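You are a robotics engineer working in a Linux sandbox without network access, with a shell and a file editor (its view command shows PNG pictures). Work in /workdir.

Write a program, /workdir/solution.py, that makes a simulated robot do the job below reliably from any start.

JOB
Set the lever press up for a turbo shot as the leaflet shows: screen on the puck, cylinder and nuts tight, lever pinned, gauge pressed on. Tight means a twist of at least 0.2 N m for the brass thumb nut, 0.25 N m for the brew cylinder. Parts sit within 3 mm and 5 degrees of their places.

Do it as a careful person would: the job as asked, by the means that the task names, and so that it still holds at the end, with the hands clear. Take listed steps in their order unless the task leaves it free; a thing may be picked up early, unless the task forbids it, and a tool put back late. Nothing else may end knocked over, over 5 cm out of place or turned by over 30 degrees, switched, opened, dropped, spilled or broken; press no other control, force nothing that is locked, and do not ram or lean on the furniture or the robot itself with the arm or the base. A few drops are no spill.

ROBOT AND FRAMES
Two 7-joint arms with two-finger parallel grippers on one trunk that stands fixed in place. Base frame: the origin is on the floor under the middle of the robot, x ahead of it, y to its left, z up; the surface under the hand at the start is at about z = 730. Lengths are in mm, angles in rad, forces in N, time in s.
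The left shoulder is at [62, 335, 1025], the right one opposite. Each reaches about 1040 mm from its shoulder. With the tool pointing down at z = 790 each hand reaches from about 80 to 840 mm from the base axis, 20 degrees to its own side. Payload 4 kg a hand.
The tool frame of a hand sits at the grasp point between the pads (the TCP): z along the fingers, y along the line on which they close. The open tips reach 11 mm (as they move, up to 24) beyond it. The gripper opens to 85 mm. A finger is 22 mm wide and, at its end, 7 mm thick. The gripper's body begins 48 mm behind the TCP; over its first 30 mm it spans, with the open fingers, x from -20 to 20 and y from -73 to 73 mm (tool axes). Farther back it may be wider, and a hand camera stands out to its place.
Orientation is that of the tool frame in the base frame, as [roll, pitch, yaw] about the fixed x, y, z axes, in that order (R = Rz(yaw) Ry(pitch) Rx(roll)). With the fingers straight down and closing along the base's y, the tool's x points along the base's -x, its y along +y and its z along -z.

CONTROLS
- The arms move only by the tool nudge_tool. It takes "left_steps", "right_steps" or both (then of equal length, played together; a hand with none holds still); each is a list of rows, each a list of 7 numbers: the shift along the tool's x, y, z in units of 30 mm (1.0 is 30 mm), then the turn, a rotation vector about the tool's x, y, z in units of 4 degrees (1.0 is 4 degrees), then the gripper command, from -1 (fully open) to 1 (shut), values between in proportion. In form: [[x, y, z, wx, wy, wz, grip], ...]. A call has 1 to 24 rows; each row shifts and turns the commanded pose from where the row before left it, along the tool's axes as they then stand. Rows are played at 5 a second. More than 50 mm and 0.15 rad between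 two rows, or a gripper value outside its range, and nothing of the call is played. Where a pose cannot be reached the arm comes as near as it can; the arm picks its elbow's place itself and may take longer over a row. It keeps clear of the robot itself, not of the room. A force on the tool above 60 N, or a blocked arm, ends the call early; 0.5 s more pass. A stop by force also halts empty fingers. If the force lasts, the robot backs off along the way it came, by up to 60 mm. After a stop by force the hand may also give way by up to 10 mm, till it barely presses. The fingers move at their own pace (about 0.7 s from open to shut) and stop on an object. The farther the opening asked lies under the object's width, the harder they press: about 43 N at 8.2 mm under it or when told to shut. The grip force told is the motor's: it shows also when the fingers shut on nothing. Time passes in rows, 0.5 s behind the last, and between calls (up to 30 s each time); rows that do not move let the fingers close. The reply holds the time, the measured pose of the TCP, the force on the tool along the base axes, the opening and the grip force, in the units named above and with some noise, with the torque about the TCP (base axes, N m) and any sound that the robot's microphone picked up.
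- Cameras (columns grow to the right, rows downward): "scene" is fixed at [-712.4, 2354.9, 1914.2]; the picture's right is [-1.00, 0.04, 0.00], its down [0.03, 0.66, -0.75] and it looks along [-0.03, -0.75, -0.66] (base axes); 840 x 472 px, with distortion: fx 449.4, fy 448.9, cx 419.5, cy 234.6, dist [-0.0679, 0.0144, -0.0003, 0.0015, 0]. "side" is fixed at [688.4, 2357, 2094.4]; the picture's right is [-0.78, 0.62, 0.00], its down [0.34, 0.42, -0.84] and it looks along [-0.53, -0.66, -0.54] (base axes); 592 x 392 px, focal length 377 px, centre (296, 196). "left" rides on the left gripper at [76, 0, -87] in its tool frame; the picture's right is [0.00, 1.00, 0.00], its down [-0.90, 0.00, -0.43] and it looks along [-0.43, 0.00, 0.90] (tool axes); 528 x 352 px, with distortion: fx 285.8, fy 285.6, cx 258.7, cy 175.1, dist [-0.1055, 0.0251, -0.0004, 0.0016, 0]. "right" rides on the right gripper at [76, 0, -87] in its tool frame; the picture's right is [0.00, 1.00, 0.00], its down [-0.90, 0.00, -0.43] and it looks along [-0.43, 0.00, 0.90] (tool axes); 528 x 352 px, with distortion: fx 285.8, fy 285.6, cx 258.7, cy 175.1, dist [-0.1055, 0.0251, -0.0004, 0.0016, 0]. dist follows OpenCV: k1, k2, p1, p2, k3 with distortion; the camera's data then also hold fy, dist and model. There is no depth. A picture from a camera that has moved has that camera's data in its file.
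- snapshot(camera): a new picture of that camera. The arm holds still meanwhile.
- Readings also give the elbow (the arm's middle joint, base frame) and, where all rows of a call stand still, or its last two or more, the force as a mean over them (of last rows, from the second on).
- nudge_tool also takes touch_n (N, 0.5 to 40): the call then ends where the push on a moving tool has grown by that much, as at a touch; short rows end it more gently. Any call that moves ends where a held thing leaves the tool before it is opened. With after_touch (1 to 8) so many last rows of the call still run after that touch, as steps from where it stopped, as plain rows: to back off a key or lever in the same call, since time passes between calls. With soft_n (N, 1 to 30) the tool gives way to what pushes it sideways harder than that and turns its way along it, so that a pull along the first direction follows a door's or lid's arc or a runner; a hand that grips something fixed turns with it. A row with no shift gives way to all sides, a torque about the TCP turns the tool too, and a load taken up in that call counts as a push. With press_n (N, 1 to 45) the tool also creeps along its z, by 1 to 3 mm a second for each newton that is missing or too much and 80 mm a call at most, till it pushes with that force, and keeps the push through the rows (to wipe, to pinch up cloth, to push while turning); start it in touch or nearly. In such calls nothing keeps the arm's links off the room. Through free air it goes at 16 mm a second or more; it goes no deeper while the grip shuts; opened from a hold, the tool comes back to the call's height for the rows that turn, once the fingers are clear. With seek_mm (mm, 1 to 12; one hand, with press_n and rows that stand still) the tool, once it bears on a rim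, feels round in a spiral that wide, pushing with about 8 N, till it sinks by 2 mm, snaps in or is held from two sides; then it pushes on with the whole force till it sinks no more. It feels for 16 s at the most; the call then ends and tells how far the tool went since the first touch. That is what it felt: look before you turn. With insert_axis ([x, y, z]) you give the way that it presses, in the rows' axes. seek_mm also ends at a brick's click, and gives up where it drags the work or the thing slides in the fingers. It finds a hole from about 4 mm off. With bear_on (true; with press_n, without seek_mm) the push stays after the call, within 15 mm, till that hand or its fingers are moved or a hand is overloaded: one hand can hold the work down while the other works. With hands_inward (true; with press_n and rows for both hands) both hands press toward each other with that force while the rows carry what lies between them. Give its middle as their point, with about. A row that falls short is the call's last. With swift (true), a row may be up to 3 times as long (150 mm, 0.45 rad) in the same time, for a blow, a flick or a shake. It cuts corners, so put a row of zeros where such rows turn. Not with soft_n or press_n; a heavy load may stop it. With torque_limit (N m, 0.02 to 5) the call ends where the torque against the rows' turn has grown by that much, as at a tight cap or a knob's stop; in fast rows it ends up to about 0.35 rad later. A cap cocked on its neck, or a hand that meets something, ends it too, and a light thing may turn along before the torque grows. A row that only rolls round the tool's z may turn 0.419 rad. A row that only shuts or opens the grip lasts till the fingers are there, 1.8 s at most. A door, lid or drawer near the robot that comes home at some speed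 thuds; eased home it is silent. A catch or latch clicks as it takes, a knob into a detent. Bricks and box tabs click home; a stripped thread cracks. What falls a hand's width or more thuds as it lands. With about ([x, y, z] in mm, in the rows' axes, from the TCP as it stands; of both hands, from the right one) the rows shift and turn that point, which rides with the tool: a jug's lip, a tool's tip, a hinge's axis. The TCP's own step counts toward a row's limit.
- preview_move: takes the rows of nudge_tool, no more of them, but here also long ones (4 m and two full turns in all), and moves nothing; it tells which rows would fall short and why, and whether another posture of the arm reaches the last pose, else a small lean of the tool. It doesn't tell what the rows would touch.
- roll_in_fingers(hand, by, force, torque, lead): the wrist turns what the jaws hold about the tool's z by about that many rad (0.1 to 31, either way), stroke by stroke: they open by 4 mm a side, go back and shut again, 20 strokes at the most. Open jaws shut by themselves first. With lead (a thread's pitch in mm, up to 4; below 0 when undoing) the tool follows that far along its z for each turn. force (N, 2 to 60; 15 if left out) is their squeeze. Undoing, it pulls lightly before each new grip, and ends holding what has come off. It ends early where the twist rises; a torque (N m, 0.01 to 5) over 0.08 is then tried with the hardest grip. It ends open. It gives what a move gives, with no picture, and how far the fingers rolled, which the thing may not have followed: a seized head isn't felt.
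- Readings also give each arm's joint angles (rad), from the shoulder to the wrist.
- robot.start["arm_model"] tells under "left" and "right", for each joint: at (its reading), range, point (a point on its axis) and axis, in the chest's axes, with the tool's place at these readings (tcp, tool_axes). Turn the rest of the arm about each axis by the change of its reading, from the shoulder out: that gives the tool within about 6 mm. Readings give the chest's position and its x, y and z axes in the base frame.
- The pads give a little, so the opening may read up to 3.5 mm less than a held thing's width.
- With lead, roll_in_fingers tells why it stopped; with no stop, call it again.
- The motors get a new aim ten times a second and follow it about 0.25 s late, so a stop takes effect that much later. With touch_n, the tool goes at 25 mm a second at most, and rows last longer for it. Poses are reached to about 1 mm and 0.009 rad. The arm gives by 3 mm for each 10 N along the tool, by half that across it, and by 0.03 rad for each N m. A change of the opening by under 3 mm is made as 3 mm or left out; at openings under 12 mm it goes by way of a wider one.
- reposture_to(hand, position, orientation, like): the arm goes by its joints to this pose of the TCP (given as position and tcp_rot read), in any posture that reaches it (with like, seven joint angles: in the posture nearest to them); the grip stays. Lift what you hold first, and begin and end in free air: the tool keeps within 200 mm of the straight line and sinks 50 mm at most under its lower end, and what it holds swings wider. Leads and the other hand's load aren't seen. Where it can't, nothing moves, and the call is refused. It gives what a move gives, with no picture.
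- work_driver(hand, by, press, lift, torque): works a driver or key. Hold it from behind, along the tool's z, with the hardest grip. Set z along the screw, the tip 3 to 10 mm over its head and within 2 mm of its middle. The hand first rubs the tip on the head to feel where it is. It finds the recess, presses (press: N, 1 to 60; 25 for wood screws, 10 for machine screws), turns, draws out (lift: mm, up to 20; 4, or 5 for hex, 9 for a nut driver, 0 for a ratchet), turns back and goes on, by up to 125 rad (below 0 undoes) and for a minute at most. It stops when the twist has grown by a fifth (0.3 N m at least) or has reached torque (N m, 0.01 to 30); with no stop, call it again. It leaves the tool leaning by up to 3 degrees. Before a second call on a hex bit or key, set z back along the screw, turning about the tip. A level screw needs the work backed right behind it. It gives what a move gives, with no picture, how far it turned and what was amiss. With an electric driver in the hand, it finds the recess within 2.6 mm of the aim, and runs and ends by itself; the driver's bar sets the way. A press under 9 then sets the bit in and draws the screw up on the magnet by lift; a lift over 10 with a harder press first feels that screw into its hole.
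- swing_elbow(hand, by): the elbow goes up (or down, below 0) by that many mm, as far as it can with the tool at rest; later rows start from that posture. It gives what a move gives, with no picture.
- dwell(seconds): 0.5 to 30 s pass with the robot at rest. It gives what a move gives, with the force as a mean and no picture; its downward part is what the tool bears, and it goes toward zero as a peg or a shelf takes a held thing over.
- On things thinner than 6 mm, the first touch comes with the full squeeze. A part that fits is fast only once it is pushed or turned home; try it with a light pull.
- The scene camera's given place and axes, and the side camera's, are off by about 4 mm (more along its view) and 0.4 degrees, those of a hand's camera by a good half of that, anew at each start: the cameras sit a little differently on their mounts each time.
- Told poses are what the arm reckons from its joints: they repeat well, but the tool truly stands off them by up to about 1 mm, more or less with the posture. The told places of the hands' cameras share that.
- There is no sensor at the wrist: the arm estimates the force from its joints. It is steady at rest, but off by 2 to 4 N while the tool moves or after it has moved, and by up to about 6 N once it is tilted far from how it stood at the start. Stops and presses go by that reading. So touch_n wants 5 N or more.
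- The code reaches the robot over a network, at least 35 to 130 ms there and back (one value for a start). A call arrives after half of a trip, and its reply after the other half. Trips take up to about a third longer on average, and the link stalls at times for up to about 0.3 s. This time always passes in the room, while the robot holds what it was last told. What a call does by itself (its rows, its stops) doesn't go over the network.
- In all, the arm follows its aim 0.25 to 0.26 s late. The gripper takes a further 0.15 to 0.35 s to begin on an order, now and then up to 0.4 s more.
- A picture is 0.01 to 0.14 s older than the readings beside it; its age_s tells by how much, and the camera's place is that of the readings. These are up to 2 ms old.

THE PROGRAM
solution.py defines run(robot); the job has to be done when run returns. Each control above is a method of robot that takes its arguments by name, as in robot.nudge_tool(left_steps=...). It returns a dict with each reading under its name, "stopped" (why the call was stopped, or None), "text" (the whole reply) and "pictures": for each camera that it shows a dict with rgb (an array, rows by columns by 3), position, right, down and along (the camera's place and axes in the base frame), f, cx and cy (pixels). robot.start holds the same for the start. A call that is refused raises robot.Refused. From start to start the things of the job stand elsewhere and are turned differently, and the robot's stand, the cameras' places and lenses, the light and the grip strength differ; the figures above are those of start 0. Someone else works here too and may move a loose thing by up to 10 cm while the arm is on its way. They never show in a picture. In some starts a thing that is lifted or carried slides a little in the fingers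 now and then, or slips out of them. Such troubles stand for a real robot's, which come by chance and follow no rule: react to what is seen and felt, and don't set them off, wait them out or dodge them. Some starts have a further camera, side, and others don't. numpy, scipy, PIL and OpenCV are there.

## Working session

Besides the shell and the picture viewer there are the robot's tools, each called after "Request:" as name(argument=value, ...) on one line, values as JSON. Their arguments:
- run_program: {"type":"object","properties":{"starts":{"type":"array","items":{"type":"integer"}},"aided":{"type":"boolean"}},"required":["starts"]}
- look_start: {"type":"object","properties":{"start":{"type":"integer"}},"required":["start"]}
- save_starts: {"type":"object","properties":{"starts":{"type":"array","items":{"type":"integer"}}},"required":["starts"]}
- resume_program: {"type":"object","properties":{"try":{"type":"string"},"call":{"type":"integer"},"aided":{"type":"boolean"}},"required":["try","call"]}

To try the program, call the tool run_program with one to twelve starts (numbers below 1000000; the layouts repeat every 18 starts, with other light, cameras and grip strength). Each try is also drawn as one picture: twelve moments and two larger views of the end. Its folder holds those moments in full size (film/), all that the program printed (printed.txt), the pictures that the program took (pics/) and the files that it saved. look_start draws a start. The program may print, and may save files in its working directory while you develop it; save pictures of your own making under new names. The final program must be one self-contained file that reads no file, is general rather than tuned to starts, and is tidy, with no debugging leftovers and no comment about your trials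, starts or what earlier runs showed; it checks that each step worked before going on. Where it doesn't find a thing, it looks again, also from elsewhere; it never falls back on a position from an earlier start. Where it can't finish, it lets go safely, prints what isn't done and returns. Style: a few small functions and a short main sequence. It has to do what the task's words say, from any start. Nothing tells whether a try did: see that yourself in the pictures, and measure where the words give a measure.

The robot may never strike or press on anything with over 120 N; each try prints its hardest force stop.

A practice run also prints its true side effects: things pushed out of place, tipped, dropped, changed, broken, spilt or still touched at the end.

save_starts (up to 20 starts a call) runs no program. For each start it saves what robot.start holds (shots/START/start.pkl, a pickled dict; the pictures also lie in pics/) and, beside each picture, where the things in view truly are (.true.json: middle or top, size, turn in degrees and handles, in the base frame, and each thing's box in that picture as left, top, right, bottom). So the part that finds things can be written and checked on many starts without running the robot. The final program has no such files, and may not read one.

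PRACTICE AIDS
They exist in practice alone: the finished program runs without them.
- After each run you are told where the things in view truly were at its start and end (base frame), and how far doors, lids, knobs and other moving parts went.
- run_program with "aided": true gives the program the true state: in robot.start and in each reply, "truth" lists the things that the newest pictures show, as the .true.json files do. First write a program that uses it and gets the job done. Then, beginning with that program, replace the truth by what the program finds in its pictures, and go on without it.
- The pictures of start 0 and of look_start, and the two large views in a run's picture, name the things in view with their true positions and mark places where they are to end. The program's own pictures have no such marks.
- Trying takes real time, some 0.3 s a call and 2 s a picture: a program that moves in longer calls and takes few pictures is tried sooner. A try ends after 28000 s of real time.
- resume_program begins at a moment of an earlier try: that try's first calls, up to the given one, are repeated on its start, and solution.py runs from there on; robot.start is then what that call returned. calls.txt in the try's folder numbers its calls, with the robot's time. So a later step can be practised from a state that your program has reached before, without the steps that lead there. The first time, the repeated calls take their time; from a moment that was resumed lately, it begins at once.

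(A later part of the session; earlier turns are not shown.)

```bash
cd /workdir; cat src/k_job.py
```

```text
# ---------------------------------------------------------------- the job

Fitting = collections.namedtuple("Fitting", "height mate entry drop slack", defaults=(0, 0, 2.5))
Thread = collections.namedtuple("Thread", "depth turns torque play grasp")
FITTINGS = {"scale": Fitting(24, "base", 3, slack=0), "glass": Fitting(39, "base", slack=4),
            "pillar": Fitting(24, "base", 139), "bridge": Fitting(134, "base", 29), "nut": Fitting(153, "bridge", 10),
            "portafilter": Fitting(123.5, "bridge", 22), "basket": Fitting(146, "portafilter", 12, 8.5),
            "screen": Fitting(164, "basket", 0, 9.5, 8), "cylinder": Fitting(164.5, "portafilter", 5, slack=2),
            "piston": Fitting(173, "cylinder", 43), "lever": Fitting(240, "bridge", 25),
            "pin": Fitting(240, "bridge", 28), "gauge": Fitting(252.5, "piston", 6)}
THREADS = {"nut": Thread(7, 6, 0.2, 0, *grasps((0, 0, 3.5), 2.5, 27.3, spare=9)),
           "cylinder": Thread(4, 1, 0.25, 3.7, *grasps((0, 0, 46), 16, 57.4, spare=9))}
HANDLE_GRASPS = grasps((160, 0, 0), 8, 21.8, ALONG, LEANS, spare=30)
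FINGERTIPS = grasps((0, 0, 4), 0, 0, leans=SLIGHT, spare=0)
PUCK = np.array([rz(angle)[:3, 0] * radius for radius in range(6, 25, 2) for angle in range(0, 360, 8)])


def part_for(cell, kind, seat):
    """The part of this kind that is in a seat, or else the one outside of the press that lies nearest to it."""
    parts = [part for part in cell.parts if part.kind == kind and (part.seat is None or gap(part.seat, seat)[0] < 20)]
    return min(parts, key=lambda part: np.inf if part.pose is None else gap(part.pose, cell["base"].pose @ seat)[0])


def seat_in_press(cell, part, seat):
    part.seat, part.pose = seat, cell["base"].pose @ seat


def watcher(cell, part):
    """Brings the handier hand to where its camera looks down on a part, and returns that hand."""
    for hand in sorted(cell.hands, key=lambda hand: gap(hand.pose, part.pose)[0]):
        if viewpoint(cell, hand, part.frame[:3, 3], AROUND[::2], (60, 75), 200):
            return hand
    raise NoWay(f"no camera gets a view of the {part.kind}")


def rub_in(cell, screen, way):
    """Strokes the screen this way with the fingertips and then in a small circle; returns the hand that did it."""
    plan = choose(cell, screen, alike(screen, screen.pose), cell.hands, FINGERTIPS)
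    if not plan:
        raise NoWay("no hand gets to the screen")
    hand, start = plan.hand, at(*-6 * way) @ plan.taken @ plan.grasp.pose
    cell.park(cell.other(hand))
    hand.grip(0)
    cell.travel(hand, start @ at(z=-HOVER))
    approach(hand, start)
    hand.press(DOWNWARD, 6)
    circle = [6 * way + 3.5 * spin[:3, 0] for spin in SPINS[::2]]
    hand.press(DOWNWARD, 6, [mm * way for mm in range(1, 12)] + circle)
    hand.slide(start @ at(z=-HOVER), 10)
    hand.grip(60)
    return hand


def bed_screen(cell, hand, screen):
    """Rubs the screen in if it may hang on the basket's rim; returns the hand that then looks down on it."""
    for rubs in range(4):
        view = look(hand)
        if not refit_press(cell, [view], screen.seat[:3, 3], cell["basket"]):
            raise Trouble("the basket cannot be seen")
        bare = sample(view.paints["coffee"], view.project(apply(screen.pose, PUCK))) > 128
        merit, _, degrees, _ = misfit(cell, screen, [view])
        if bare.mean() > 0.8 or bare.mean() < 0.015 and (rubs or merit > SURE["screen"] and degrees < 3):
            return hand
        hand = rub_in(cell, screen, unit(screen.pose[:3, :3] @ PUCK[bare].sum(axis=0)))
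    raise Trouble("the screen does not cover the puck")


def verify(cell, hand, part):
    inspect(cell, bed_screen(cell, hand, part) if part.kind == "screen" else hand, part)


def confirm(cell, part, seat):
    """Looks whether a part is in a seat."""
    seat_in_press(cell, part, seat)
    verify(cell, watcher(cell, part), part)


def turn_needle(cell, hand, gauge):
    """Turns the gauge, which still stands loose on the stem, till its needle points as in the leaflet."""
    seated = gauge.pose
    for _ in range(2):
        views = [look(hand)]
        gauge.pose = misfit(cell, gauge, views)[3]
        read_needle(gauge, views)
        off, gauge.pose = heading(inv(seated) @ gauge.pose), seated
        if not 2 < abs(off) < 30 or not close_on(cell, gauge, Plan(0, hand, hand.grasp, seated, seated)):
            break
        hand.slide(seated @ rz(-off) @ inv(seated) @ hand.aim)
        release(hand).pose = seated


def press_home(cell, hand, part):
    """Presses on the middle of a part with the fingertips, harder and harder; returns whether it snapped on."""
    hand.width, top = 16, at(*part.pose[:2, 3], part.top())
    poses = [top @ spin @ ry(lean) @ DOWN @ at(10 * np.sign(lean), 0, -tip(16)) for spin in SPINS for lean in LEANS]
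    goal = min(poses, key=lambda pose: (awkwardness(hand, [pose, pose @ at(z=-HOVER)]) or np.inf)
               + gap(hand.pose, pose)[1] / 200 + tilt(pose @ DOWN) / 30)
    cell.travel(hand, goal @ at(z=-HOVER))
    approach(hand, goal)
    for force in (20, 30, 38, 45):
        if "snap" not in hand.sounds:
            hand.press(DOWNWARD, force)
    hand.slide(goal @ at(z=-HOVER), 10)
    hand.grip(60)
    return "snap" in hand.sounds


def fix_gauge(cell, hand, gauge):
    """Sets the needle and presses the gauge on; until it has snapped on, it counts as loose."""
    seat, gauge.seat = gauge.seat, None
    turn_needle(cell, hand, gauge)
    if not press_home(cell, hand, gauge):
        raise Trouble("the gauge does not snap on")
    gauge.seat = seat


def install(cell, kind, x=0, y=0):
    """Brings a part to its seat in the press, and checks that it sits there."""
    fitting, base = FITTINGS[kind], cell["base"]
    seat = at(x, y, fitting.height)
    part, place = part_for(cell, kind, seat), base.pose @ raised(seat, fitting.drop)
    if part.seat is not None or part.pose is None and part.fell_near(place):
        return confirm(cell, part, seat)
    plan = prepare(cell, part, alike(part, raised(place, 1), raised(place, fitting.entry + OVER_SEAT)))
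    hand, held_seat = plan.hand, inv(base.pose) @ raised(plan.placed, -1)
    take(cell, part, plan)
    hand.sounds = ""
    insert(cell, hand, held_seat, fitting)
    seat_in_press(cell, release(hand), seat)
    if kind == "gauge":
        fix_gauge(cell, hand, part)
    return verify(cell, hand, part)


def screw_down(cell, kind, x=0):
    """Screws a part home, and checks that it has gone down."""
    thread, start = THREADS[kind], at(x, 0, FITTINGS[kind].height)
    part = part_for(cell, kind, start)
    seat_in_press(cell, part, raised(start, -thread.depth / 2))
    hand = tighten(cell, part, thread)
    seat_in_press(cell, part, raised(start, -thread.depth))
    inspect(cell, hand, part)


def clear_front(cell):
    """Moves the parts away that the portafilter's handle would cover."""
    for part in cell.loose():
        if part.kind != "portafilter" and under_handle(cell, part.frame[None, :3, 3]):
            move(cell, part)


def push_pin(cell, holder, pusher, seat):
    """Pushes the pin through the lever, which the other hand holds on the post."""
    for _ in range(3):
        holder.follow([holder.aim])
        place = align_lever(cell, holder, pusher) @ seat
        cell.travel(pusher, place @ at(y=-45) @ inv(pusher.hold))
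        refit_load(cell, pusher, [look(pusher)])
        if feel_in(pusher, place, FITTINGS["pin"], place[:3, 1]):
            return
    raise Trouble("the pin does not go through the hinge")


def draw_pin(cell, pin):
    """Pulls the pin out of the post again, and puts it down."""
    plan = choose(cell, pin, alike(pin, pin.pose @ at(y=-35)), cell.hands, GRASPS["pin"])
    if not plan:
        raise NoWay("no hand gets to the pin in the post")
    if not close_on(cell, pin, plan):
        raise Trouble("the fingers missed the pin in the post")
    pin.seat = None
    plan.hand.slide(at(*-35 * pin.pose[:3, 1]) @ plan.hand.aim, 3)
    set_down(cell, plan.hand)


def hinge_lever(cell):
    """One hand holds the lever on the post while the other pushes the pin through both."""
    lever, pin = cell["lever"], cell["pin"]
    if pin.seat is not None:
        with contextlib.suppress(Trouble):
            return confirm(cell, lever, HINGE @ DROOP)
        lever.pose = lever.seat = None
        locate(cell, lever)
        draw_pin(cell, pin)
    for part in (lever, pin, lever):
        if part.pose is None:
            locate(cell, part)
    for_lever, for_pin = plan_hinge(cell)
    prepare(cell, lever, *for_lever)
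    pin_plan = prepare(cell, pin, *for_pin)
    pusher, pin_seat = pin_plan.hand, inv(cell["base"].pose @ HINGE) @ pin_plan.placed
    take(cell, pin, pin_plan)
    cell.park(pusher)
    holder = cell.other(pusher)
    take(cell, lever, prepare(cell, lever, *for_lever))
    beside = aim(cell, holder, HINGE @ BESIDE_POST, FITTINGS["lever"])
    try:
        slip_on(holder, beside, FITTINGS["lever"].entry)
        push_pin(cell, holder, pusher, pin_seat)
    except Trouble:
        cell.park(pusher)
        holder.slide(raised(holder.aim, 50), 10)
        raise
    seat_in_press(cell, release(pusher), HINGE @ PIN_HOME)
    cell.park(pusher)
    seat_in_press(cell, release(holder), HINGE @ DROOP)
    return inspect(cell, holder, lever)


def straighten_lever(cell):
    """The lever has some play on its pin; if it has swung aside, the fingers centre its handle."""
    lever = cell["lever"]
    views = [look(watcher(cell, lever))]
    refit_press(cell, views, HINGE[:3, 3])
    seated = lever.pose
    fit([lever], views, seated, [0.3, 0.3, 0.3, 0.1, 0.3, 2], cell.things(lever))
    aside, lever.pose = (inv(seated) @ lever.frame)[1, 3], seated
    plan = abs(aside) > 2 and choose(cell, lever, [[seated]], cell.hands, HANDLE_GRASPS)
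    if plan and close_on(cell, lever, plan):
        release(plan.hand).pose = seated
        raise Trouble("the lever had swung aside")


def recover(cell):
    """Leaves both hands empty and out of the way."""
    for hand in sorted(cell.hands, key=lambda hand: (hand.load is not None, -gap(hand.pose, hand.home)[0])):
        if cell.clearance(hand, [hand.pose]) < 0:
            hand.slide(raised(hand.aim, 40), 5, touch_n=8)
        if hand.load:
            set_down(cell, hand)
        cell.park(hand)


def attempt(cell, step, *arguments):
    """Does a step, and tries again after any trouble."""
    for _ in range(12):
        try:
            recover(cell)
            step(cell, *arguments)
            return True
        except Exception as trouble:
            print(f"{type(trouble).__name__}: {trouble}.")
    return False


def get_ready(cell):
    """Finds the board and the base, and whatever else shows."""
    for kind in ("board", "base"):
        if cell[kind].pose is None:
            locate(cell, cell[kind])


STEPS = [("finding the parts", get_ready), ("scale", install, "scale", 0, -12), ("glass", install, "glass"),
         ("left pillar", install, "pillar", -ROD_X), ("right pillar", install, "pillar", ROD_X),
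         ("bridge", install, "bridge"),
         ("left nut", install, "nut", -ROD_X), ("left nut tight", screw_down, "nut", -ROD_X),
         ("right nut", install, "nut", ROD_X), ("right nut tight", screw_down, "nut", ROD_X),
         ("room for the handle", clear_front), ("portafilter", install, "portafilter"),
         ("basket", install, "basket"), ("screen", install, "screen"),
         ("cylinder", install, "cylinder"), ("cylinder tight", screw_down, "cylinder"),
         ("piston", install, "piston"), ("lever and pin", hinge_lever), ("gauge", install, "gauge"),
         ("lever straight", straighten_lever)]


def run(robot):
    cell = Cell(robot)
    for hand in reversed(cell.hands):
        hand.reposture(hand.home)
    for index, (_, step, *arguments) in enumerate(STEPS):
        if not attempt(cell, step, *arguments):
            print("Not done:", ", ".join(name for name, *_ in STEPS[index:]))
            break
    attempt(cell, recover)
```

```bash
cd /workdir; cat src/j_moves.py; ls runs/058_start211; wc -l runs/058_start211/calls.txt; head -20 runs/058_start211/calls.txt | cut -c1-200
```

```text
# ---------------------------------------------------------------- taking and putting

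def examine(cell, hand, part, hover):
    """Looks at a loose part from beside and from the hovering pose, and corrects its pose."""
    before, centre = part.frame, at(*part.frame[:3, 3])
    sides = [raised(centre @ rz(turn) @ inv(centre) @ hover, 40) for turn in (70, -70, 35, -35)]
    sides = [pose for pose in sides if awkwardness(hand, [hover, pose]) and cell.clearance(hand, [pose]) > 15]
    views = []
    for pose in sides[:1] + [hover]:
        cell.travel(hand, pose)
        views.append(look(hand))
    merit = settle(part, views, cell.things(part), 2.5) / SURE[part.kind]
    if merit < 0.75 or merit < 0.96 and not part.studied:
        part.lose()
        raise Trouble(f"the {part.kind} is not as it was thought to lie")
    if part.kind == "gauge":
        read_needle(part, views)
    if gap(before, part.frame)[0] > 8 or gap(before, part.frame)[1] > 15:
        raise Trouble(f"the {part.kind} lies differently than it seemed")


def approach(hand, goal):
    """Brings the open fingers from their hovering pose to the goal, unless they touch something first."""
    hand.slide(goal @ at(z=-HOVER))
    hand.follow([goal @ at(z=-back) for back in (*range(HOVER - 5, 10, -5), *range(10, -1, -2), 0)], touch_n=7)
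    return gap(hand.pose, goal)[0] < 3


def back_off(hand, opening):
    hand.grip(opening)
    hand.slide(hand.aim @ at(z=-HOVER), 15)


def close_on(cell, part, plan):
    """Brings the open fingers around the part and shuts them; returns whether they hold it."""
    hand, grasp, goal = plan.hand, plan.grasp, plan.taken @ plan.grasp.pose
    hand.width = grasp.opening
    if gap(hand.pose, goal @ at(z=-HOVER))[0] > 15:
        cell.travel(hand, goal @ at(z=-HOVER))
    if not approach(hand, goal) or abs(hand.grip(0) - grasp.width) > 2.2:
        back_off(hand, grasp.opening)
        return False
    off = (inv(hand.pose) @ goal)[:3, 3]
    hand.load, hand.grasp, hand.hold = part, grasp, at(off[0], 0, off[2]) @ inv(grasp.pose)
    return True


def take(cell, part, plan):
    """Grips a part as planned and lifts it."""
    hand, grasp = plan.hand, plan.grasp
    way_round, hand.width = inv(part.pose) @ plan.taken, grasp.opening
    part.misses += 1
    examine(cell, hand, part, plan.taken @ grasp.pose @ at(z=-HOVER))
    plan = plan._replace(taken=part.pose @ way_round)
    if cell.clearance(hand, [plan.taken @ grasp.pose], ignore=[part]) < -1:
        raise Trouble(f"there is no room to grip the {part.kind}")
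    if not close_on(cell, part, plan):
        part.lose()
        raise Trouble(f"the fingers missed the {part.kind}")
    part.origin, part.misses, part.studied = plan.taken, 0, True
    hand.slide(raised(hand.aim, 40), 12)


def hand_over(cell, hand):
    """Turns the load over by passing it to the other hand; returns the hand that has it then."""
    other, part = cell.other(hand), hand.load
    poses = [at(430, 0, 1160) @ rx(90 * hand.sign) @ spin for spin in SPINS]
    cell.park(other)
    cell.travel(hand, max(poses, key=lambda pose: min(hand.ease(pose), 1) + (pose @ hand.hold)[2, 2] + pose[2, 0] / 4))
    refit_load(cell, hand, [look(hand)])
    plan = not other.load and improvise(cell, part)
    if plan and close_on(cell, part, plan):
        release(hand)
        hand, other = other, hand
    cell.park(other)
    return hand


def advance(hand, place, entry, way=DOWNWARD, beyond=4):
    """Moves the load on until it touches, slowly where it may meet a rim or its seat; returns what is left to go."""
    goal, backs = place @ inv(hand.hold), [entry + 7]
    while backs[-1] > -beyond:
        backs.append(max(backs[-1] - (5 if 12 < backs[-1] < entry - 5 else 2), -beyond))
    poses = [at(*-way * back) @ goal for back in backs]
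    if hand.slide(poses[0], 5, touch_n=7) or hand.follow(poses, touch_n=6):
        hand.rest()
    return (place - hand.load.pose)[:3, 3] @ way


def feel_in(hand, place, fitting, way=DOWNWARD):
    """Brings the load into its seat, feeling for the way in where it meets a rim; draws back if that fails."""
    left = advance(hand, place, fitting.entry, way, 6)
    for _ in range(3):
        if fitting.entry and left > fitting.slack:
            hand.press(way, 8, seek_mm=4)
            left, before = (place - hand.load.pose)[:3, 3] @ way, left
            if left > before - 1.5:
                break
    if -4 < left < max(fitting.slack, 3):
        return True
    out = at(*-way * (fitting.entry + 20 - left)) @ hand.aim
    caught_in_thread = hand.load.kind in THREADS and hand.slide(out, 4, touch_n=10)
    if not caught_in_thread:
        hand.slide(out, 10)
    return bool(caught_in_thread)


def release(hand):
    part, hand.load = hand.load, None
    back_off(hand, hand.grasp.opening)
    return part


def set_down(cell, hand, suits=lambda: True):
    """Puts the load down at a free place, if possible at one that suits what is to come."""
    part, (places, others) = hand.load, itertools.tee(itertools.islice(free_places(cell, hand), 400))

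    def suited(place):
        part.pose = place
        return suits()

    for place in [*itertools.islice(filter(suited, places), 1), *itertools.islice(others, 0, 30, 6), part.origin]:
        with contextlib.suppress(NoWay):
            hand.track_load()
            cell.travel(hand, raised(place, 35) @ inv(hand.hold))
            refit_load(cell, hand, [look(hand)])
            advance(hand, place, 3)
            release(hand).pose = place
            break
    else:
        raise NoWay(f"there is no way to put down the {part.kind}")
    cell.park(hand)
    if part.leans:
        part.lose()


def move(cell, part, suits=lambda: True):
    """Takes a part however it lies and puts it down upright, or more nearly so."""
    lifted = alike(part, raised(part.pose, 40))
    plan = part.misses < 3 and choose(cell, part, lifted, cell.empty_hands(), GRASPS[part.kind])
    plan = plan if plan and plan.cost < 5 else improvise(cell, part) or plan
    if not plan:
        part.lose()
        raise Trouble(f"no hand can take the {part.kind} as it lies")
    take(cell, part, plan)
    set_down(cell, hand_over(cell, plan.hand) if tilt(least_tilted(part, plan.grasp)) > 12 else plan.hand, suits)


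def prepare(cell, part, runs, hands=None, styles=None):
    """A plan to bring a part through one of these runs; if there is none, it is first put somewhere handier."""
    hands, styles = hands or cell.hands, styles or GRASPS[part.kind]
    planned = functools.partial(choose, cell, part, runs, hands, styles)
    for _ in range(3):
        if part.pose is None:
            locate(cell, part)
        plan = part.misses < 3 and planned()
        if plan:
            return plan
        if all(best_run(cell, hand, part, grasp, runs)[1] is None for grasp in styles for hand in hands):
            raise NoWay(f"no hand gets to the place of the {part.kind}")
        move(cell, part, planned)
    raise Trouble(f"the {part.kind} does not lie handily yet")


def aim(cell, hand, seat, fitting):
    """Brings the load over its seat and measures both of them; returns the load's place."""
    base, point = cell["base"], np.array([*seat[:2, 3], fitting.height + fitting.entry])
    for _ in range(2):
        over = raised(base.pose @ seat, fitting.entry + OVER_SEAT)
        cell.travel(hand, over @ inv(hand.hold))
        views = [look(hand)]
        refit_load(cell, hand, views)
        if refit_press(cell, views, point, cell[fitting.mate]):
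            if gap(hand.load.pose, over)[1] > 20:
                cell.travel(hand, over @ inv(hand.hold))
            return base.pose @ seat
        cell.park(hand)
        locate_press(cell)
    raise Trouble("the press is not where it was")


def insert(cell, hand, seat, fitting):
    """Puts the load into its seat. A nut takes the thread only one way up, so it is turned over if it does not."""
    kind = hand.load.kind
    if not any(feel_in(hand, aim(cell, hand, seat, fitting), fitting) for _ in range(3)):
        if kind == "nut":
            set_down(cell, hand_over(cell, hand))
        raise Trouble(f"the {kind} does not go into its seat")


# ---------------------------------------------------------------- screwing

def widest_stroke(cell, hand, part, grasp):
    """The widest turn about the part's axis that the open hand can make: its merit, its size and its first pose."""
    poses = [part.pose @ grasp.pose @ rz(angle) for angle in range(0, 360, 8)]
    free = [hand.ease(pose) > 0.2 and cell.clearance(hand, [pose], grasp.opening, [part], 3) > 2.5 for pose in poses]
    count, first = max((((free * 2)[i:] + [False]).index(False), i) for i in range(len(poses)))
    spare = max(count - 26, 0)
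    sweep, start = 8 * (count - spare - 1), poses[(first + spare // 2) % len(poses)]
    return sweep + 30 * min(hand.ease(start @ rz(sweep / 2)), 2), sweep, start


def roll(hand, degrees, **options):
    """Turns the tool about its own axis; returns how far it got and whether it was stopped."""
    start = hand.aim
    stopped = hand.follow(rolls(start, degrees), **options)
    return (heading(start) - heading(hand.pose) - degrees / 2 + 180) % 360 - 180 + degrees / 2, stopped


def regrip(hand, grasp, degrees):
    """Opens, turns back, shuts again and bears down a little."""
    poses = [hand.aim, raised(hand.aim, 1), *rolls(raised(hand.aim, 1), -degrees)]
    hand.follow(poses + [poses[-1], raised(poses[-1], -1)], [grasp.opening] * len(poses) + [0, 0])
    return abs(hand["opening"] - grasp.width) < 3


def twist(hand, most, torque):
    """Turns on in small steps till the twist reads over this torque; returns how far that was, and whether it does."""
    twists = []
    for _ in range(int(most // 3)):
        roll(hand, 3)
        twists.append(hand["ft_torque"][2])
        if len(twists) >= 4 and np.mean(twists[-4:]) > torque + 0.2 * (len(twists) < 6):
            return 3 * len(twists), True
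    return 3 * len(twists), False


def screw(hand, thread, grasp, sweep):
    """Turns the part between the open fingers, stroke by stroke; returns whether it came tight."""
    idle, total, angle, stopped, tight_at = [], 0, 0, None, -np.inf
    while total < 360 * (thread.turns + 2) and regrip(hand, grasp, angle):
        idle.append(hand["ft_torque"][2])
        if stopped:
            (angle, tight), stopped = twist(hand, min(sweep, 45), np.mean(idle) + thread.torque + 0.06), None
            if tight and (total > 360 * thread.turns - 30 or total < tight_at + 100):
                roll(hand, -thread.play)
                return True
            tight_at = total if tight else tight_at
        else:
            angle, stopped = roll(hand, sweep, torque_limit=0.3)
        total += max(angle, 20)
    return False


def tighten(cell, part, thread):
    """Screws a part home that stands on its thread; returns the hand that did it."""
    grasp, base = thread.grasp, cell["base"]
    (_, sweep, start), hand = max(((widest_stroke(cell, hand, part, grasp), hand) for hand in cell.hands),
                                  key=lambda pair: pair[0][0])
    if sweep < 24:
        raise NoWay(f"there is no room to turn the {part.kind}")
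    start, hand.width = inv(base.pose) @ start, grasp.opening
    cell.travel(hand, base.pose @ start @ at(z=-HOVER))
    refit_press(cell, [look(hand)], (inv(base.pose) @ part.frame)[:3, 3])
    tight = approach(hand, base.pose @ start) and screw(hand, thread, grasp, sweep)
    back_off(hand, grasp.opening)
    if not tight:
        raise Trouble(f"the {part.kind} does not come tight")
    return hand


# ---------------------------------------------------------------- lever and pin, with both hands

HINGE, BESIDE_POST, PIN_HOME, DROOP = at(POST_X, 0, 240), at(20), at(y=-4), ry(1.5)


def room_between(hand, pose, other, other_pose):
    """Roughly the room between the two hands and between their arms."""
    points = apply(inv(pose) @ other_pose, other.points(30))
    arms = nearest(hand.bones(pose), other.bones(other_pose)) - 120
    return min(distance(WRIST + fingers(36), points).min(), arms)


def plan_hinge(cell):
    """For lever and pin each the run of poses, the hand and the grasp, so that both hands have room at the hinge."""
    lever, pin, hinge = cell["lever"], cell["pin"], cell["base"].pose @ HINGE
    lever_run, options = [raised(hinge, 1), raised(hinge @ BESIDE_POST, 60)], []
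    pin_runs = alike(pin, hinge @ PIN_HOME, hinge @ at(y=-50))

    def cost(part, hand, grasp, run):
        taking = best_run(cell, hand, part, grasp, alike(part, part.pose), 4)[0]
        return grasp.cost + taking + best_run(cell, hand, part, grasp, [run])[0]

    for hand in cell.hands:
        other = cell.other(hand)
        levers = [(cost(lever, hand, grasp, lever_run), grasp) for grasp in GRASPS["lever"]]
        pins = [(cost(pin, other, grasp, run), grasp, run) for grasp in GRASPS["pin"] for run in pin_runs
                if tilt(run[0] @ grasp.pose @ DOWN) < 62]
        for (first, grasp), (second, pin_grasp, run) in itertools.product(levers, pins):
            if first + second < np.inf:
                room = room_between(hand, hinge @ grasp.pose, other, run[0] @ pin_grasp.pose)
                if room > 8:
                    options.append((first + second + max(45 - room, 0) / 12,
                                    ([lever_run], [hand], [grasp]), ([run], [other], [pin_grasp])))
    if not options:
        raise NoWay("the hands have no room together at the hinge")
    return min(options, key=lambda option: option[0])[1:]


def slip_on(hand, beside, entry):
    """Lowers the lever's fork over the piston's stem beside the post, and feels it onto the post."""
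    beside = raised(beside, 1)
    if advance(hand, beside, entry, beyond=0) > 4:
        raise Trouble("the lever does not go over the piston's stem")
    for aside in (0, -1.5, 1.5, -3, 3):
        if advance(hand, beside @ inv(BESIDE_POST) @ at(y=aside), 13, -beside[:3, 0], 0) < 4:
            return
    raise Trouble("the lever does not go onto the post")


def hinge_offset(cell, views):
    """Where the views show the post's hole, and the lever's pose relative to that."""
    base, bridge, lever = cell["base"], cell["bridge"], cell["lever"]
    if not refit_press(cell, views, HINGE[:3, 3], bridge):
        raise Trouble("the hinge cannot be seen")
    fit([bridge], views, base.pose @ HINGE, [0.7, 0.3, 1, 0.1, 0.2, 0.1], cell.things(bridge))
    hole = bridge.pose @ inv(bridge.seat) @ HINGE
    fit([lever], views, hole @ at(x=40), [2, 0.4, 2, 0.3, 2, 0.3], cell.things(lever))
    cell.move_press(base.pose)
    if likeness([lever], views, cell.things(lever))[0] < 0.5 * SURE["lever"]:
        raise Trouble("the lever does not lie level at the hinge")
    return hole, inv(hole) @ lever.pose


def align_lever(cell, holder, viewer):
    """Shifts the lever till the other hand's camera shows its hole before the post's; returns that hole's pose."""
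    hinge = cell["base"].pose @ HINGE
    back = heading(hinge) + 90
    beside = apply(hinge, np.array([-45, 0, 0]))
    if not viewpoint(cell, viewer, beside, [back, back - 20, back - 35, back + 15], [20, 30, 40, 50], 170):
        return hinge
    for _ in range(4):
        hole, off = hinge_offset(cell, [look(viewer)])
        if np.hypot(off[0, 3], off[2, 3]) < 0.5:
            break
        off = at(off[0, 3], 0, off[2, 3]) @ spun([0, rotvec(off)[1], 0])
        holder.follow(line(holder.aim, hole @ inv(off) @ inv(hole) @ holder.aim, 2))
    return hole
calls.txt
film
film.png
pics
printed.txt
solution.py
568 runs/058_start211/calls.txt
1 5.9 s reposture_to
2 12.2 s reposture_to
3 14.1 s nudge_tool
4 14.2 s snapshot
5 15.9 s nudge_tool
6 15.9 s snapshot
7 17.6 s nudge_tool
8 17.6 s snapshot
9 19.8 s nudge_tool
10 19.8 s snapshot
11 21.4 s nudge_tool
12 21.4 s snapshot
13 23.0 s nudge_tool
14 23.0 s snapshot
15 26.4 s nudge_tool
16 30.4 s reposture_to
17 32.3 s nudge_tool
18 32.4 s snapshot
19 34.1 s nudge_tool
20 34.1 s snapshot
```

```bash
cd /workdir; cat src/i_look.py; ls runs/058_start211/pics | grep -c png; ls runs/058_start211/pics | tail -5; cat /tmp/seq.py
```

```text
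# ---------------------------------------------------------------- looking around

def look(hand):
    return View(hand, hand.robot.snapshot(camera=hand.side)["pictures"][hand.side])


def calibrate(hand, views):
    """Finds the board's colour in a hand's pictures and, from where its open fingers show, how its camera sits."""
    views = [copy.copy(view) for view in views if view.hand is hand]
    tones = np.vstack([view.tones[::3, ::3].reshape(-1, 3) for view in views])
    tones = tones[tones[:, 0] > np.median(tones[:, 0]) - 0.5]
    warmth = tones[:, 1] + tones[:, 2]
    hand.wood = commonest(tones, np.median(tones[warmth > np.percentile(warmth, 75)], axis=0), (0.35, 0.05, 0.07))
    for view in views:
        view.tool, view.gripper = np.eye(4), []
    pads = Part("pads", np.eye(4))
    shifts = np.mgrid[-8:8.1:0.5, -8:8.1:0.5, -16:16.1:1].reshape(3, -1).T
    moves = motions(MOUNT, np.c_[shifts, 0 * shifts])
    merits = np.concatenate([likeness([pads], views, moves=some, blur=1) for some in np.array_split(moves, 20)])
    pads.pose = moves[merits.argmax()]
    fit_edges([pads], views, MOUNT, [1.2, 1.2, 2.6, 0.13, 0.13, 0.13], step=np.r_[shifts[merits.argmax()], 0, 0, 0])
    hand.mount = inv(pads.pose) @ MOUNT


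def look_down(cell, spots):
    """Pictures from high above these spots, each by the empty hand that gets there best."""
    hands, views = cell.empty_hands(), []
    overhead = [at(max(x, 270), y, 1110) @ rz(-90) @ rx(180) @ inv(MOUNT) for x, y in spots]
    for hand in hands:
        hand.width = 85
        for pose in overhead:
            if hand is max(hands, key=lambda hand: hand.sign * pose[1, 3]):
                pose = next((pose for pose in (raised(pose, mm) for mm in (0, 50, 100))
                             if hand.ease(pose) > 0 and cell.clearance(hand, [pose]) > 20), None)
                if pose is not None:
                    cell.travel(hand, pose)
                    views.append(look(hand))
        cell.park(hand)
    return views


def scan_around(views, x, y, reach):
    """A scan of the stretch around a place, where a part may also lie on the press or on another part."""
    return Scan(views, (x - reach, y - reach), (x + reach, y + reach), (TABLE_Z, *BOARD_Z + np.array([0, 9, 24, 39])))


def look_around(cell, x, y):
    return scan_around(look_down(cell, [(x - 70, y - 70), (x - 70, y + 70), (x + 50, y)]), x, y, 240)


def survey(cell, shift=(0, 0)):
    """Looks over the whole table and finds the loose parts anew, but for those that are known for certain."""
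    spots = [(x, y * side) for side in SIDES for y, xs in ((390, (290, 455, 620)), (130, (620, 455, 290))) for x in xs]
    views = look_down(cell, np.add(spots, shift))
    for hand in cell.hands:
        if hand.wood is None:
            calibrate(hand, views)
    for part in cell.loose():
        if not part.studied:
            part.lose()
    find(Scan(views, (150, -660), (900, 660)), cell.parts, cell.parts)


def study(cell, part):
    """Looks closely at a part from several sides, to make sure that it is there and how it lies."""
    point, views = part.frame[:3, 3], []
    for hand in sorted(cell.empty_hands(), key=lambda hand: -hand.sign * point[1]):
        hand.width = 85
        while len(views) < 3 and viewpoint(cell, hand, point, AROUND[::2], (58, 70), 190 + part.size / 3, views):
            views.append(look(hand))
        cell.park(hand)
    if views:
        merit, pose = identify(scan_around(views, *point[:2], 90 + part.size / 2), part.kind, cell.things(part))
        part.pose = pose if merit > 0.8 * SURE[part.kind] else None
    part.studied = part.pose is not None
    return part.studied


def follow_hints(cell, part):
    """Studies the places where the last search saw something like the part; returns whether it is there."""
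    places = []
    for part.pose in part.hints:
        if len(places) < 3 and all(gap(place, part.frame)[0] > 60 for place in places):
            places.append(part.frame)
            if study(cell, part):
                return True
    part.pose = None
    return False


def locate(cell, part):
    """Looks for a lost part, by turns around where it was last seen and all over the table from new places."""
    part.searches += 1
    if part.last_seen is not None and part.searches % 2:
        find(look_around(cell, *part.last_seen), [part], cell.parts)
        if follow_hints(cell, part):
            return
    survey(cell, apply(rz(130 * part.searches), np.array([50, 0, 0]))[:2] * (part.searches > 1))
    if part.pose is None if part.kind in FIXTURES else not follow_hints(cell, part):
        raise Trouble(f"the {part.kind} is nowhere to be seen")


def locate_press(cell):
    base = cell["base"]
    old, scan = base.pose, look_around(cell, *base.pose[:2, 3])
    base.pose = None
    find(scan, [base], [cell["board"]])
    cell.move_press(old if base.pose is None else base.pose)


def viewpoint(cell, hand, point, azimuths, elevations, distance, unlike=()):
    """Brings the hand to where its camera looks at a point from one of these directions, and not as these views do."""
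    poses = [at(*point) @ rz(azimuth) @ ry(90 + elevation) @ rz(roll) @ at(z=-distance) @ inv(hand.mount)
             for azimuth in azimuths for elevation in elevations for roll in (90, -90)]
    for pose in sorted(poses, key=lambda pose: gap(hand.pose, pose)[1]):
        new = all(unit(point - view.camera[:3, 3]) @ (pose @ hand.mount)[:3, 2] < 0.85 for view in unlike)
        if new and hand.ease(pose) > 0.2 and cell.clearance(hand, [pose]) > 15:
            with contextlib.suppress(NoWay):
                cell.travel(hand, pose)
                return True
    return False


def refit_press(cell, views, point, mate=None):
    """Shifts the press to where the views show this point of it (base's frame), as its mate has it."""
    press, base = cell.press(), cell["base"]
    old = base.pose
    fit(press, views, base.pose @ at(z=point[2] / 2), [2, 2, 0.7, 0.15, 0.15, 0.7], cell.things(*press))
    if likeness(press, views, cell.things(*press))[0] < PRESS_SEEN:
        cell.move_press(old)
        return False
    mate = mate or base
    if mate is not base:
        fit_edges([mate], views, mate.pose, [0.7, 0.7, 0.2, 0.01, 0.01, 0.2], cell.things(mate))
    level = rz(heading((mate if mate.kind == "bridge" else base).pose))
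    x, y, _ = apply(mate.pose @ inv(mate.seat), point) - apply(level, point)
    cell.move_press(at(x, y, BOARD_Z) @ level)
    return True


def refit_load(cell, hand, views):
    """Measures how the held part lies in the fingers, in which it may have slid or tipped."""
    part, things = hand.load, cell.things(hand.load)
    pads, held = hand.pose @ at(z=tip(hand.grasp.width) - 6), part.pose
    fit_edges([part], views, pads, [0.6, 0.3, 0.4, 0.4, 0.7, 0.5], things)
    fits = [(likeness([part], views, things)[0] + SLIDE_SEEN, part.pose)]
    for slid in np.arange(0, max(part.top() - pads[2, 3], 1), 10):
        part.pose = raised(held, -slid)
        fit([part], views, pads, [3, 0.4, 4, 0.6, 5, 0.8], things)
        fits.append((likeness([part], views, things)[0], part.pose))
    part.pose = max(fits, key=lambda pair: pair[0])[1]
    if part.kind == "gauge":
        read_needle(part, views)
    hand.hold = inv(hand.pose) @ part.pose


def misfit(cell, part, views, mm=1.5):
    """How well the views show a part of the press near its seat, how far off it (mm, degrees), and its pose."""
    seated, things = part.pose, cell.things(part)
    fit([part], views, part.frame, part.play(mm), things)
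    found, merit, part.pose = part.pose, likeness([part], views, things)[0], seated
    return (merit, *gap(found @ at(*part.middle), part.frame), found)


def inspect(cell, hand, part):
    """Checks that a part sits in its seat, from several sides if in doubt; if it does not, it counts as loose."""
    views, enough = [], 0.6 * SURE[part.kind]
    while not views or len(views) < 3 and viewpoint(cell, hand, part.frame[:3, 3], AROUND[::2], (55, 70), 200, views):
        views.append(look(hand))
        refit_press(cell, views, (part.seat @ at(*part.middle))[:3, 3])
        merit, mm, degrees, found = near = misfit(cell, part, views)
        if merit > enough and mm < 2.8 and degrees < 4:
            return
    wide = misfit(cell, part, views, 6)
    merit, mm, degrees, found = wide if wide[0] > near[0] + 0.1 else near
    if merit < 0.7 * enough:
        part.lose()
        raise Trouble(f"the {part.kind} is not in its seat")
    if mm > 4 or degrees > 6:
        part.seat, part.pose = None, found
        raise Trouble(f"the {part.kind} sits askew")
108
609_right.png
617_right.json
617_right.png
620_left.json
620_left.png
import sys,glob,cv2,numpy as np
d,a,b=sys.argv[1],int(sys.argv[2]),int(sys.argv[3]);ims=[]
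for f in sorted(glob.glob(f'/workdir/runs/{d}/pics/*.png')):
    if a<=int(f.split('/')[-1][:3])<=b:
        im=cv2.imread(f);im=(255*(im/255.)**.7).astype(np.uint8);cv2.putText(im,f.split('/')[-1],(3,16),0,.6,(0,255,255),2);ims.append(im)
while len(ims)%3: ims.append(0*ims[0])
cv2.imwrite('/workdir/v/a.png',np.vstack([np.hstack(ims[i:i+3]) for i in range(0,len(ims),3)]))
```

View /workdir/runs/058_start211/film.png

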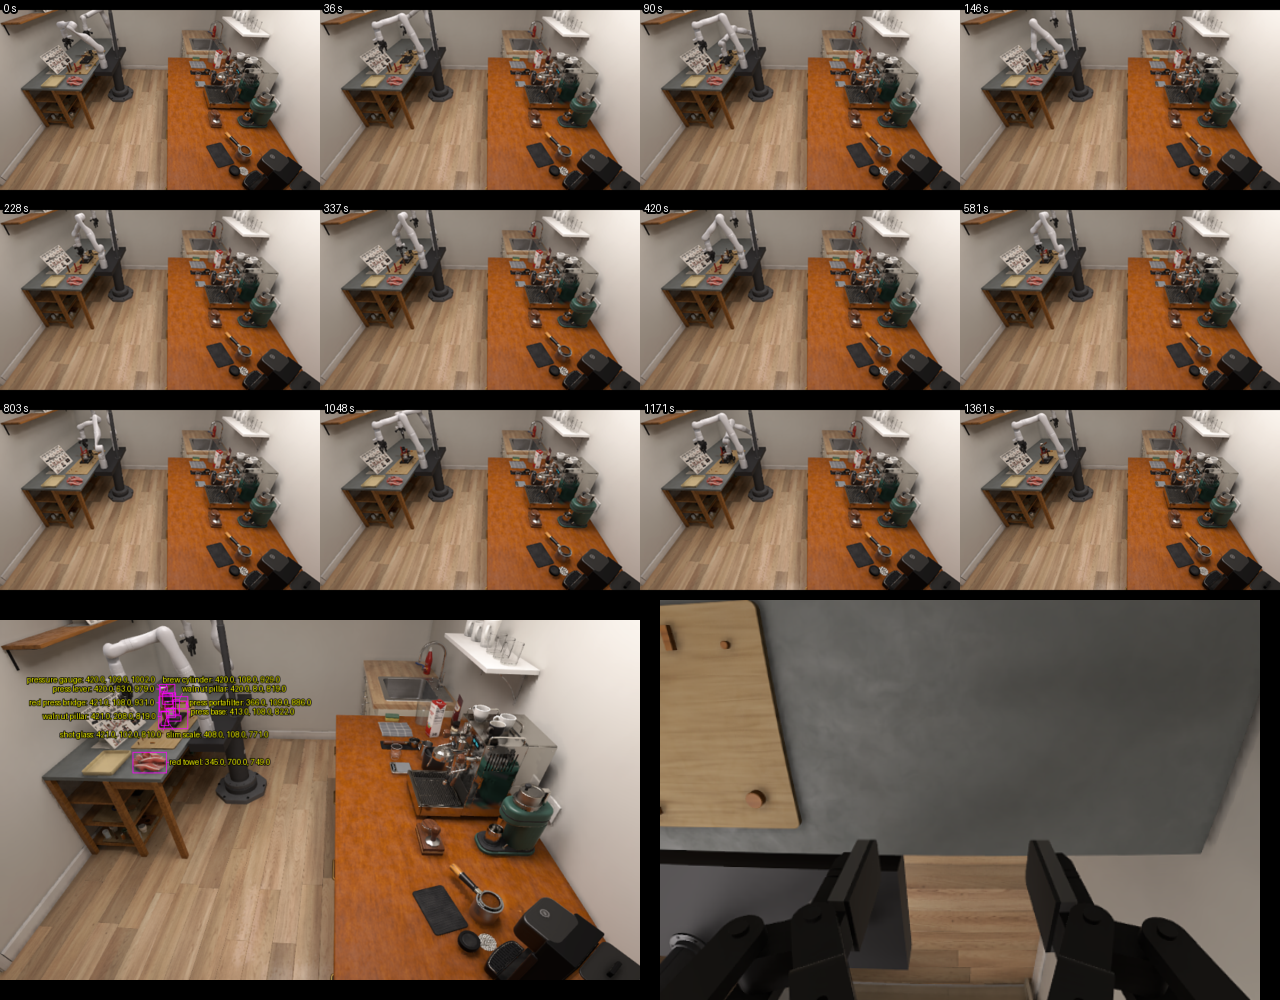

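```bash
cd /workdir; ls runs/058_start211/pics/*.png | xargs -n1 basename | tr '\n' ' '; cat > /tmp/seq4.py <<'E'
import sys,glob,cv2,numpy as np
d,a,b,out=sys.argv[1],int(sys.argv[2]),int(sys.argv[3]),sys.argv[4];ims=[]
for f in sorted(glob.glob(f'/workdir/runs/{d}/pics/*.png')):
    if a<=int(f.split('/')[-1][:3])<=b:
        im=cv2.resize(cv2.imread(f),(396,264),interpolation=cv2.INTER_AREA);im=(255*(im/255.)**.7).astype(np.uint8);cv2.putText(im,f.split('/')[-1],(3,16),0,.6,(0,255,255),2);ims.append(im)
while len(ims)%5: ims.append(0*ims[0])
cv2.imwrite(f'/workdir/v/{out}.png',np.vstack([np.hstack(ims[i:i+5]) for i in range(0,len(ims),5)]))
E
python3 /tmp/seq4.py 058_start211 45 165 a; python3 /tmp/seq4.py 058_start211 420 570 b
```

```text
000_left.png 000_right.png 000_scene.png 000_side.png 006_left.png 008_left.png 011_left.png 013_left.png 015_left.png 018_left.png 023_right.png 025_right.png 028_right.png 030_right.png 032_right.png 035_right.png 041_right.png 043_right.png 051_right.png 060_right.png 068_left.png 070_left.png 077_left.png 084_left.png 088_left.png 090_left.png 097_left.png 112_left.png 124_left.png 135_left.png 144_left.png 146_left.png 153_left.png 160_left.png 165_left.png 167_left.png 173_left.png 181_left.png 184_left.png 187_left.png 193_left.png 200_left.png 203_right.png 205_right.png 213_right.png 223_right.png 225_right.png 231_right.png 238_right.png 241_left.png 316_left.png 319_left.png 321_left.png 328_left.png 335_left.png 339_left.png 374_left.png 379_left.png 381_left.png 387_left.png 393_left.png 396_right.png 398_right.png 405_right.png 411_right.png 414_left.png 416_left.png 422_left.png 429_left.png 430_left.png 433_right.png 435_right.png 441_right.png 447_right.png 450_left.png 471_left.png 475_right.png 477_right.png 487_left.png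 490_right.png 492_right.png 496_right.png 498_right.png 501_right.png 508_left.png 510_left.png 516_left.png 522_left.png 525_right.png 527_right.png 535_right.png 543_left.png 545_left.png 553_right.png 555_right.png 563_right.png 570_left.png 572_left.png 574_left.png 576_left.png 579_left.png 591_right.png 595_right.png 597_right.png 603_right.png 609_right.png 617_right.png 620_left.png 
```

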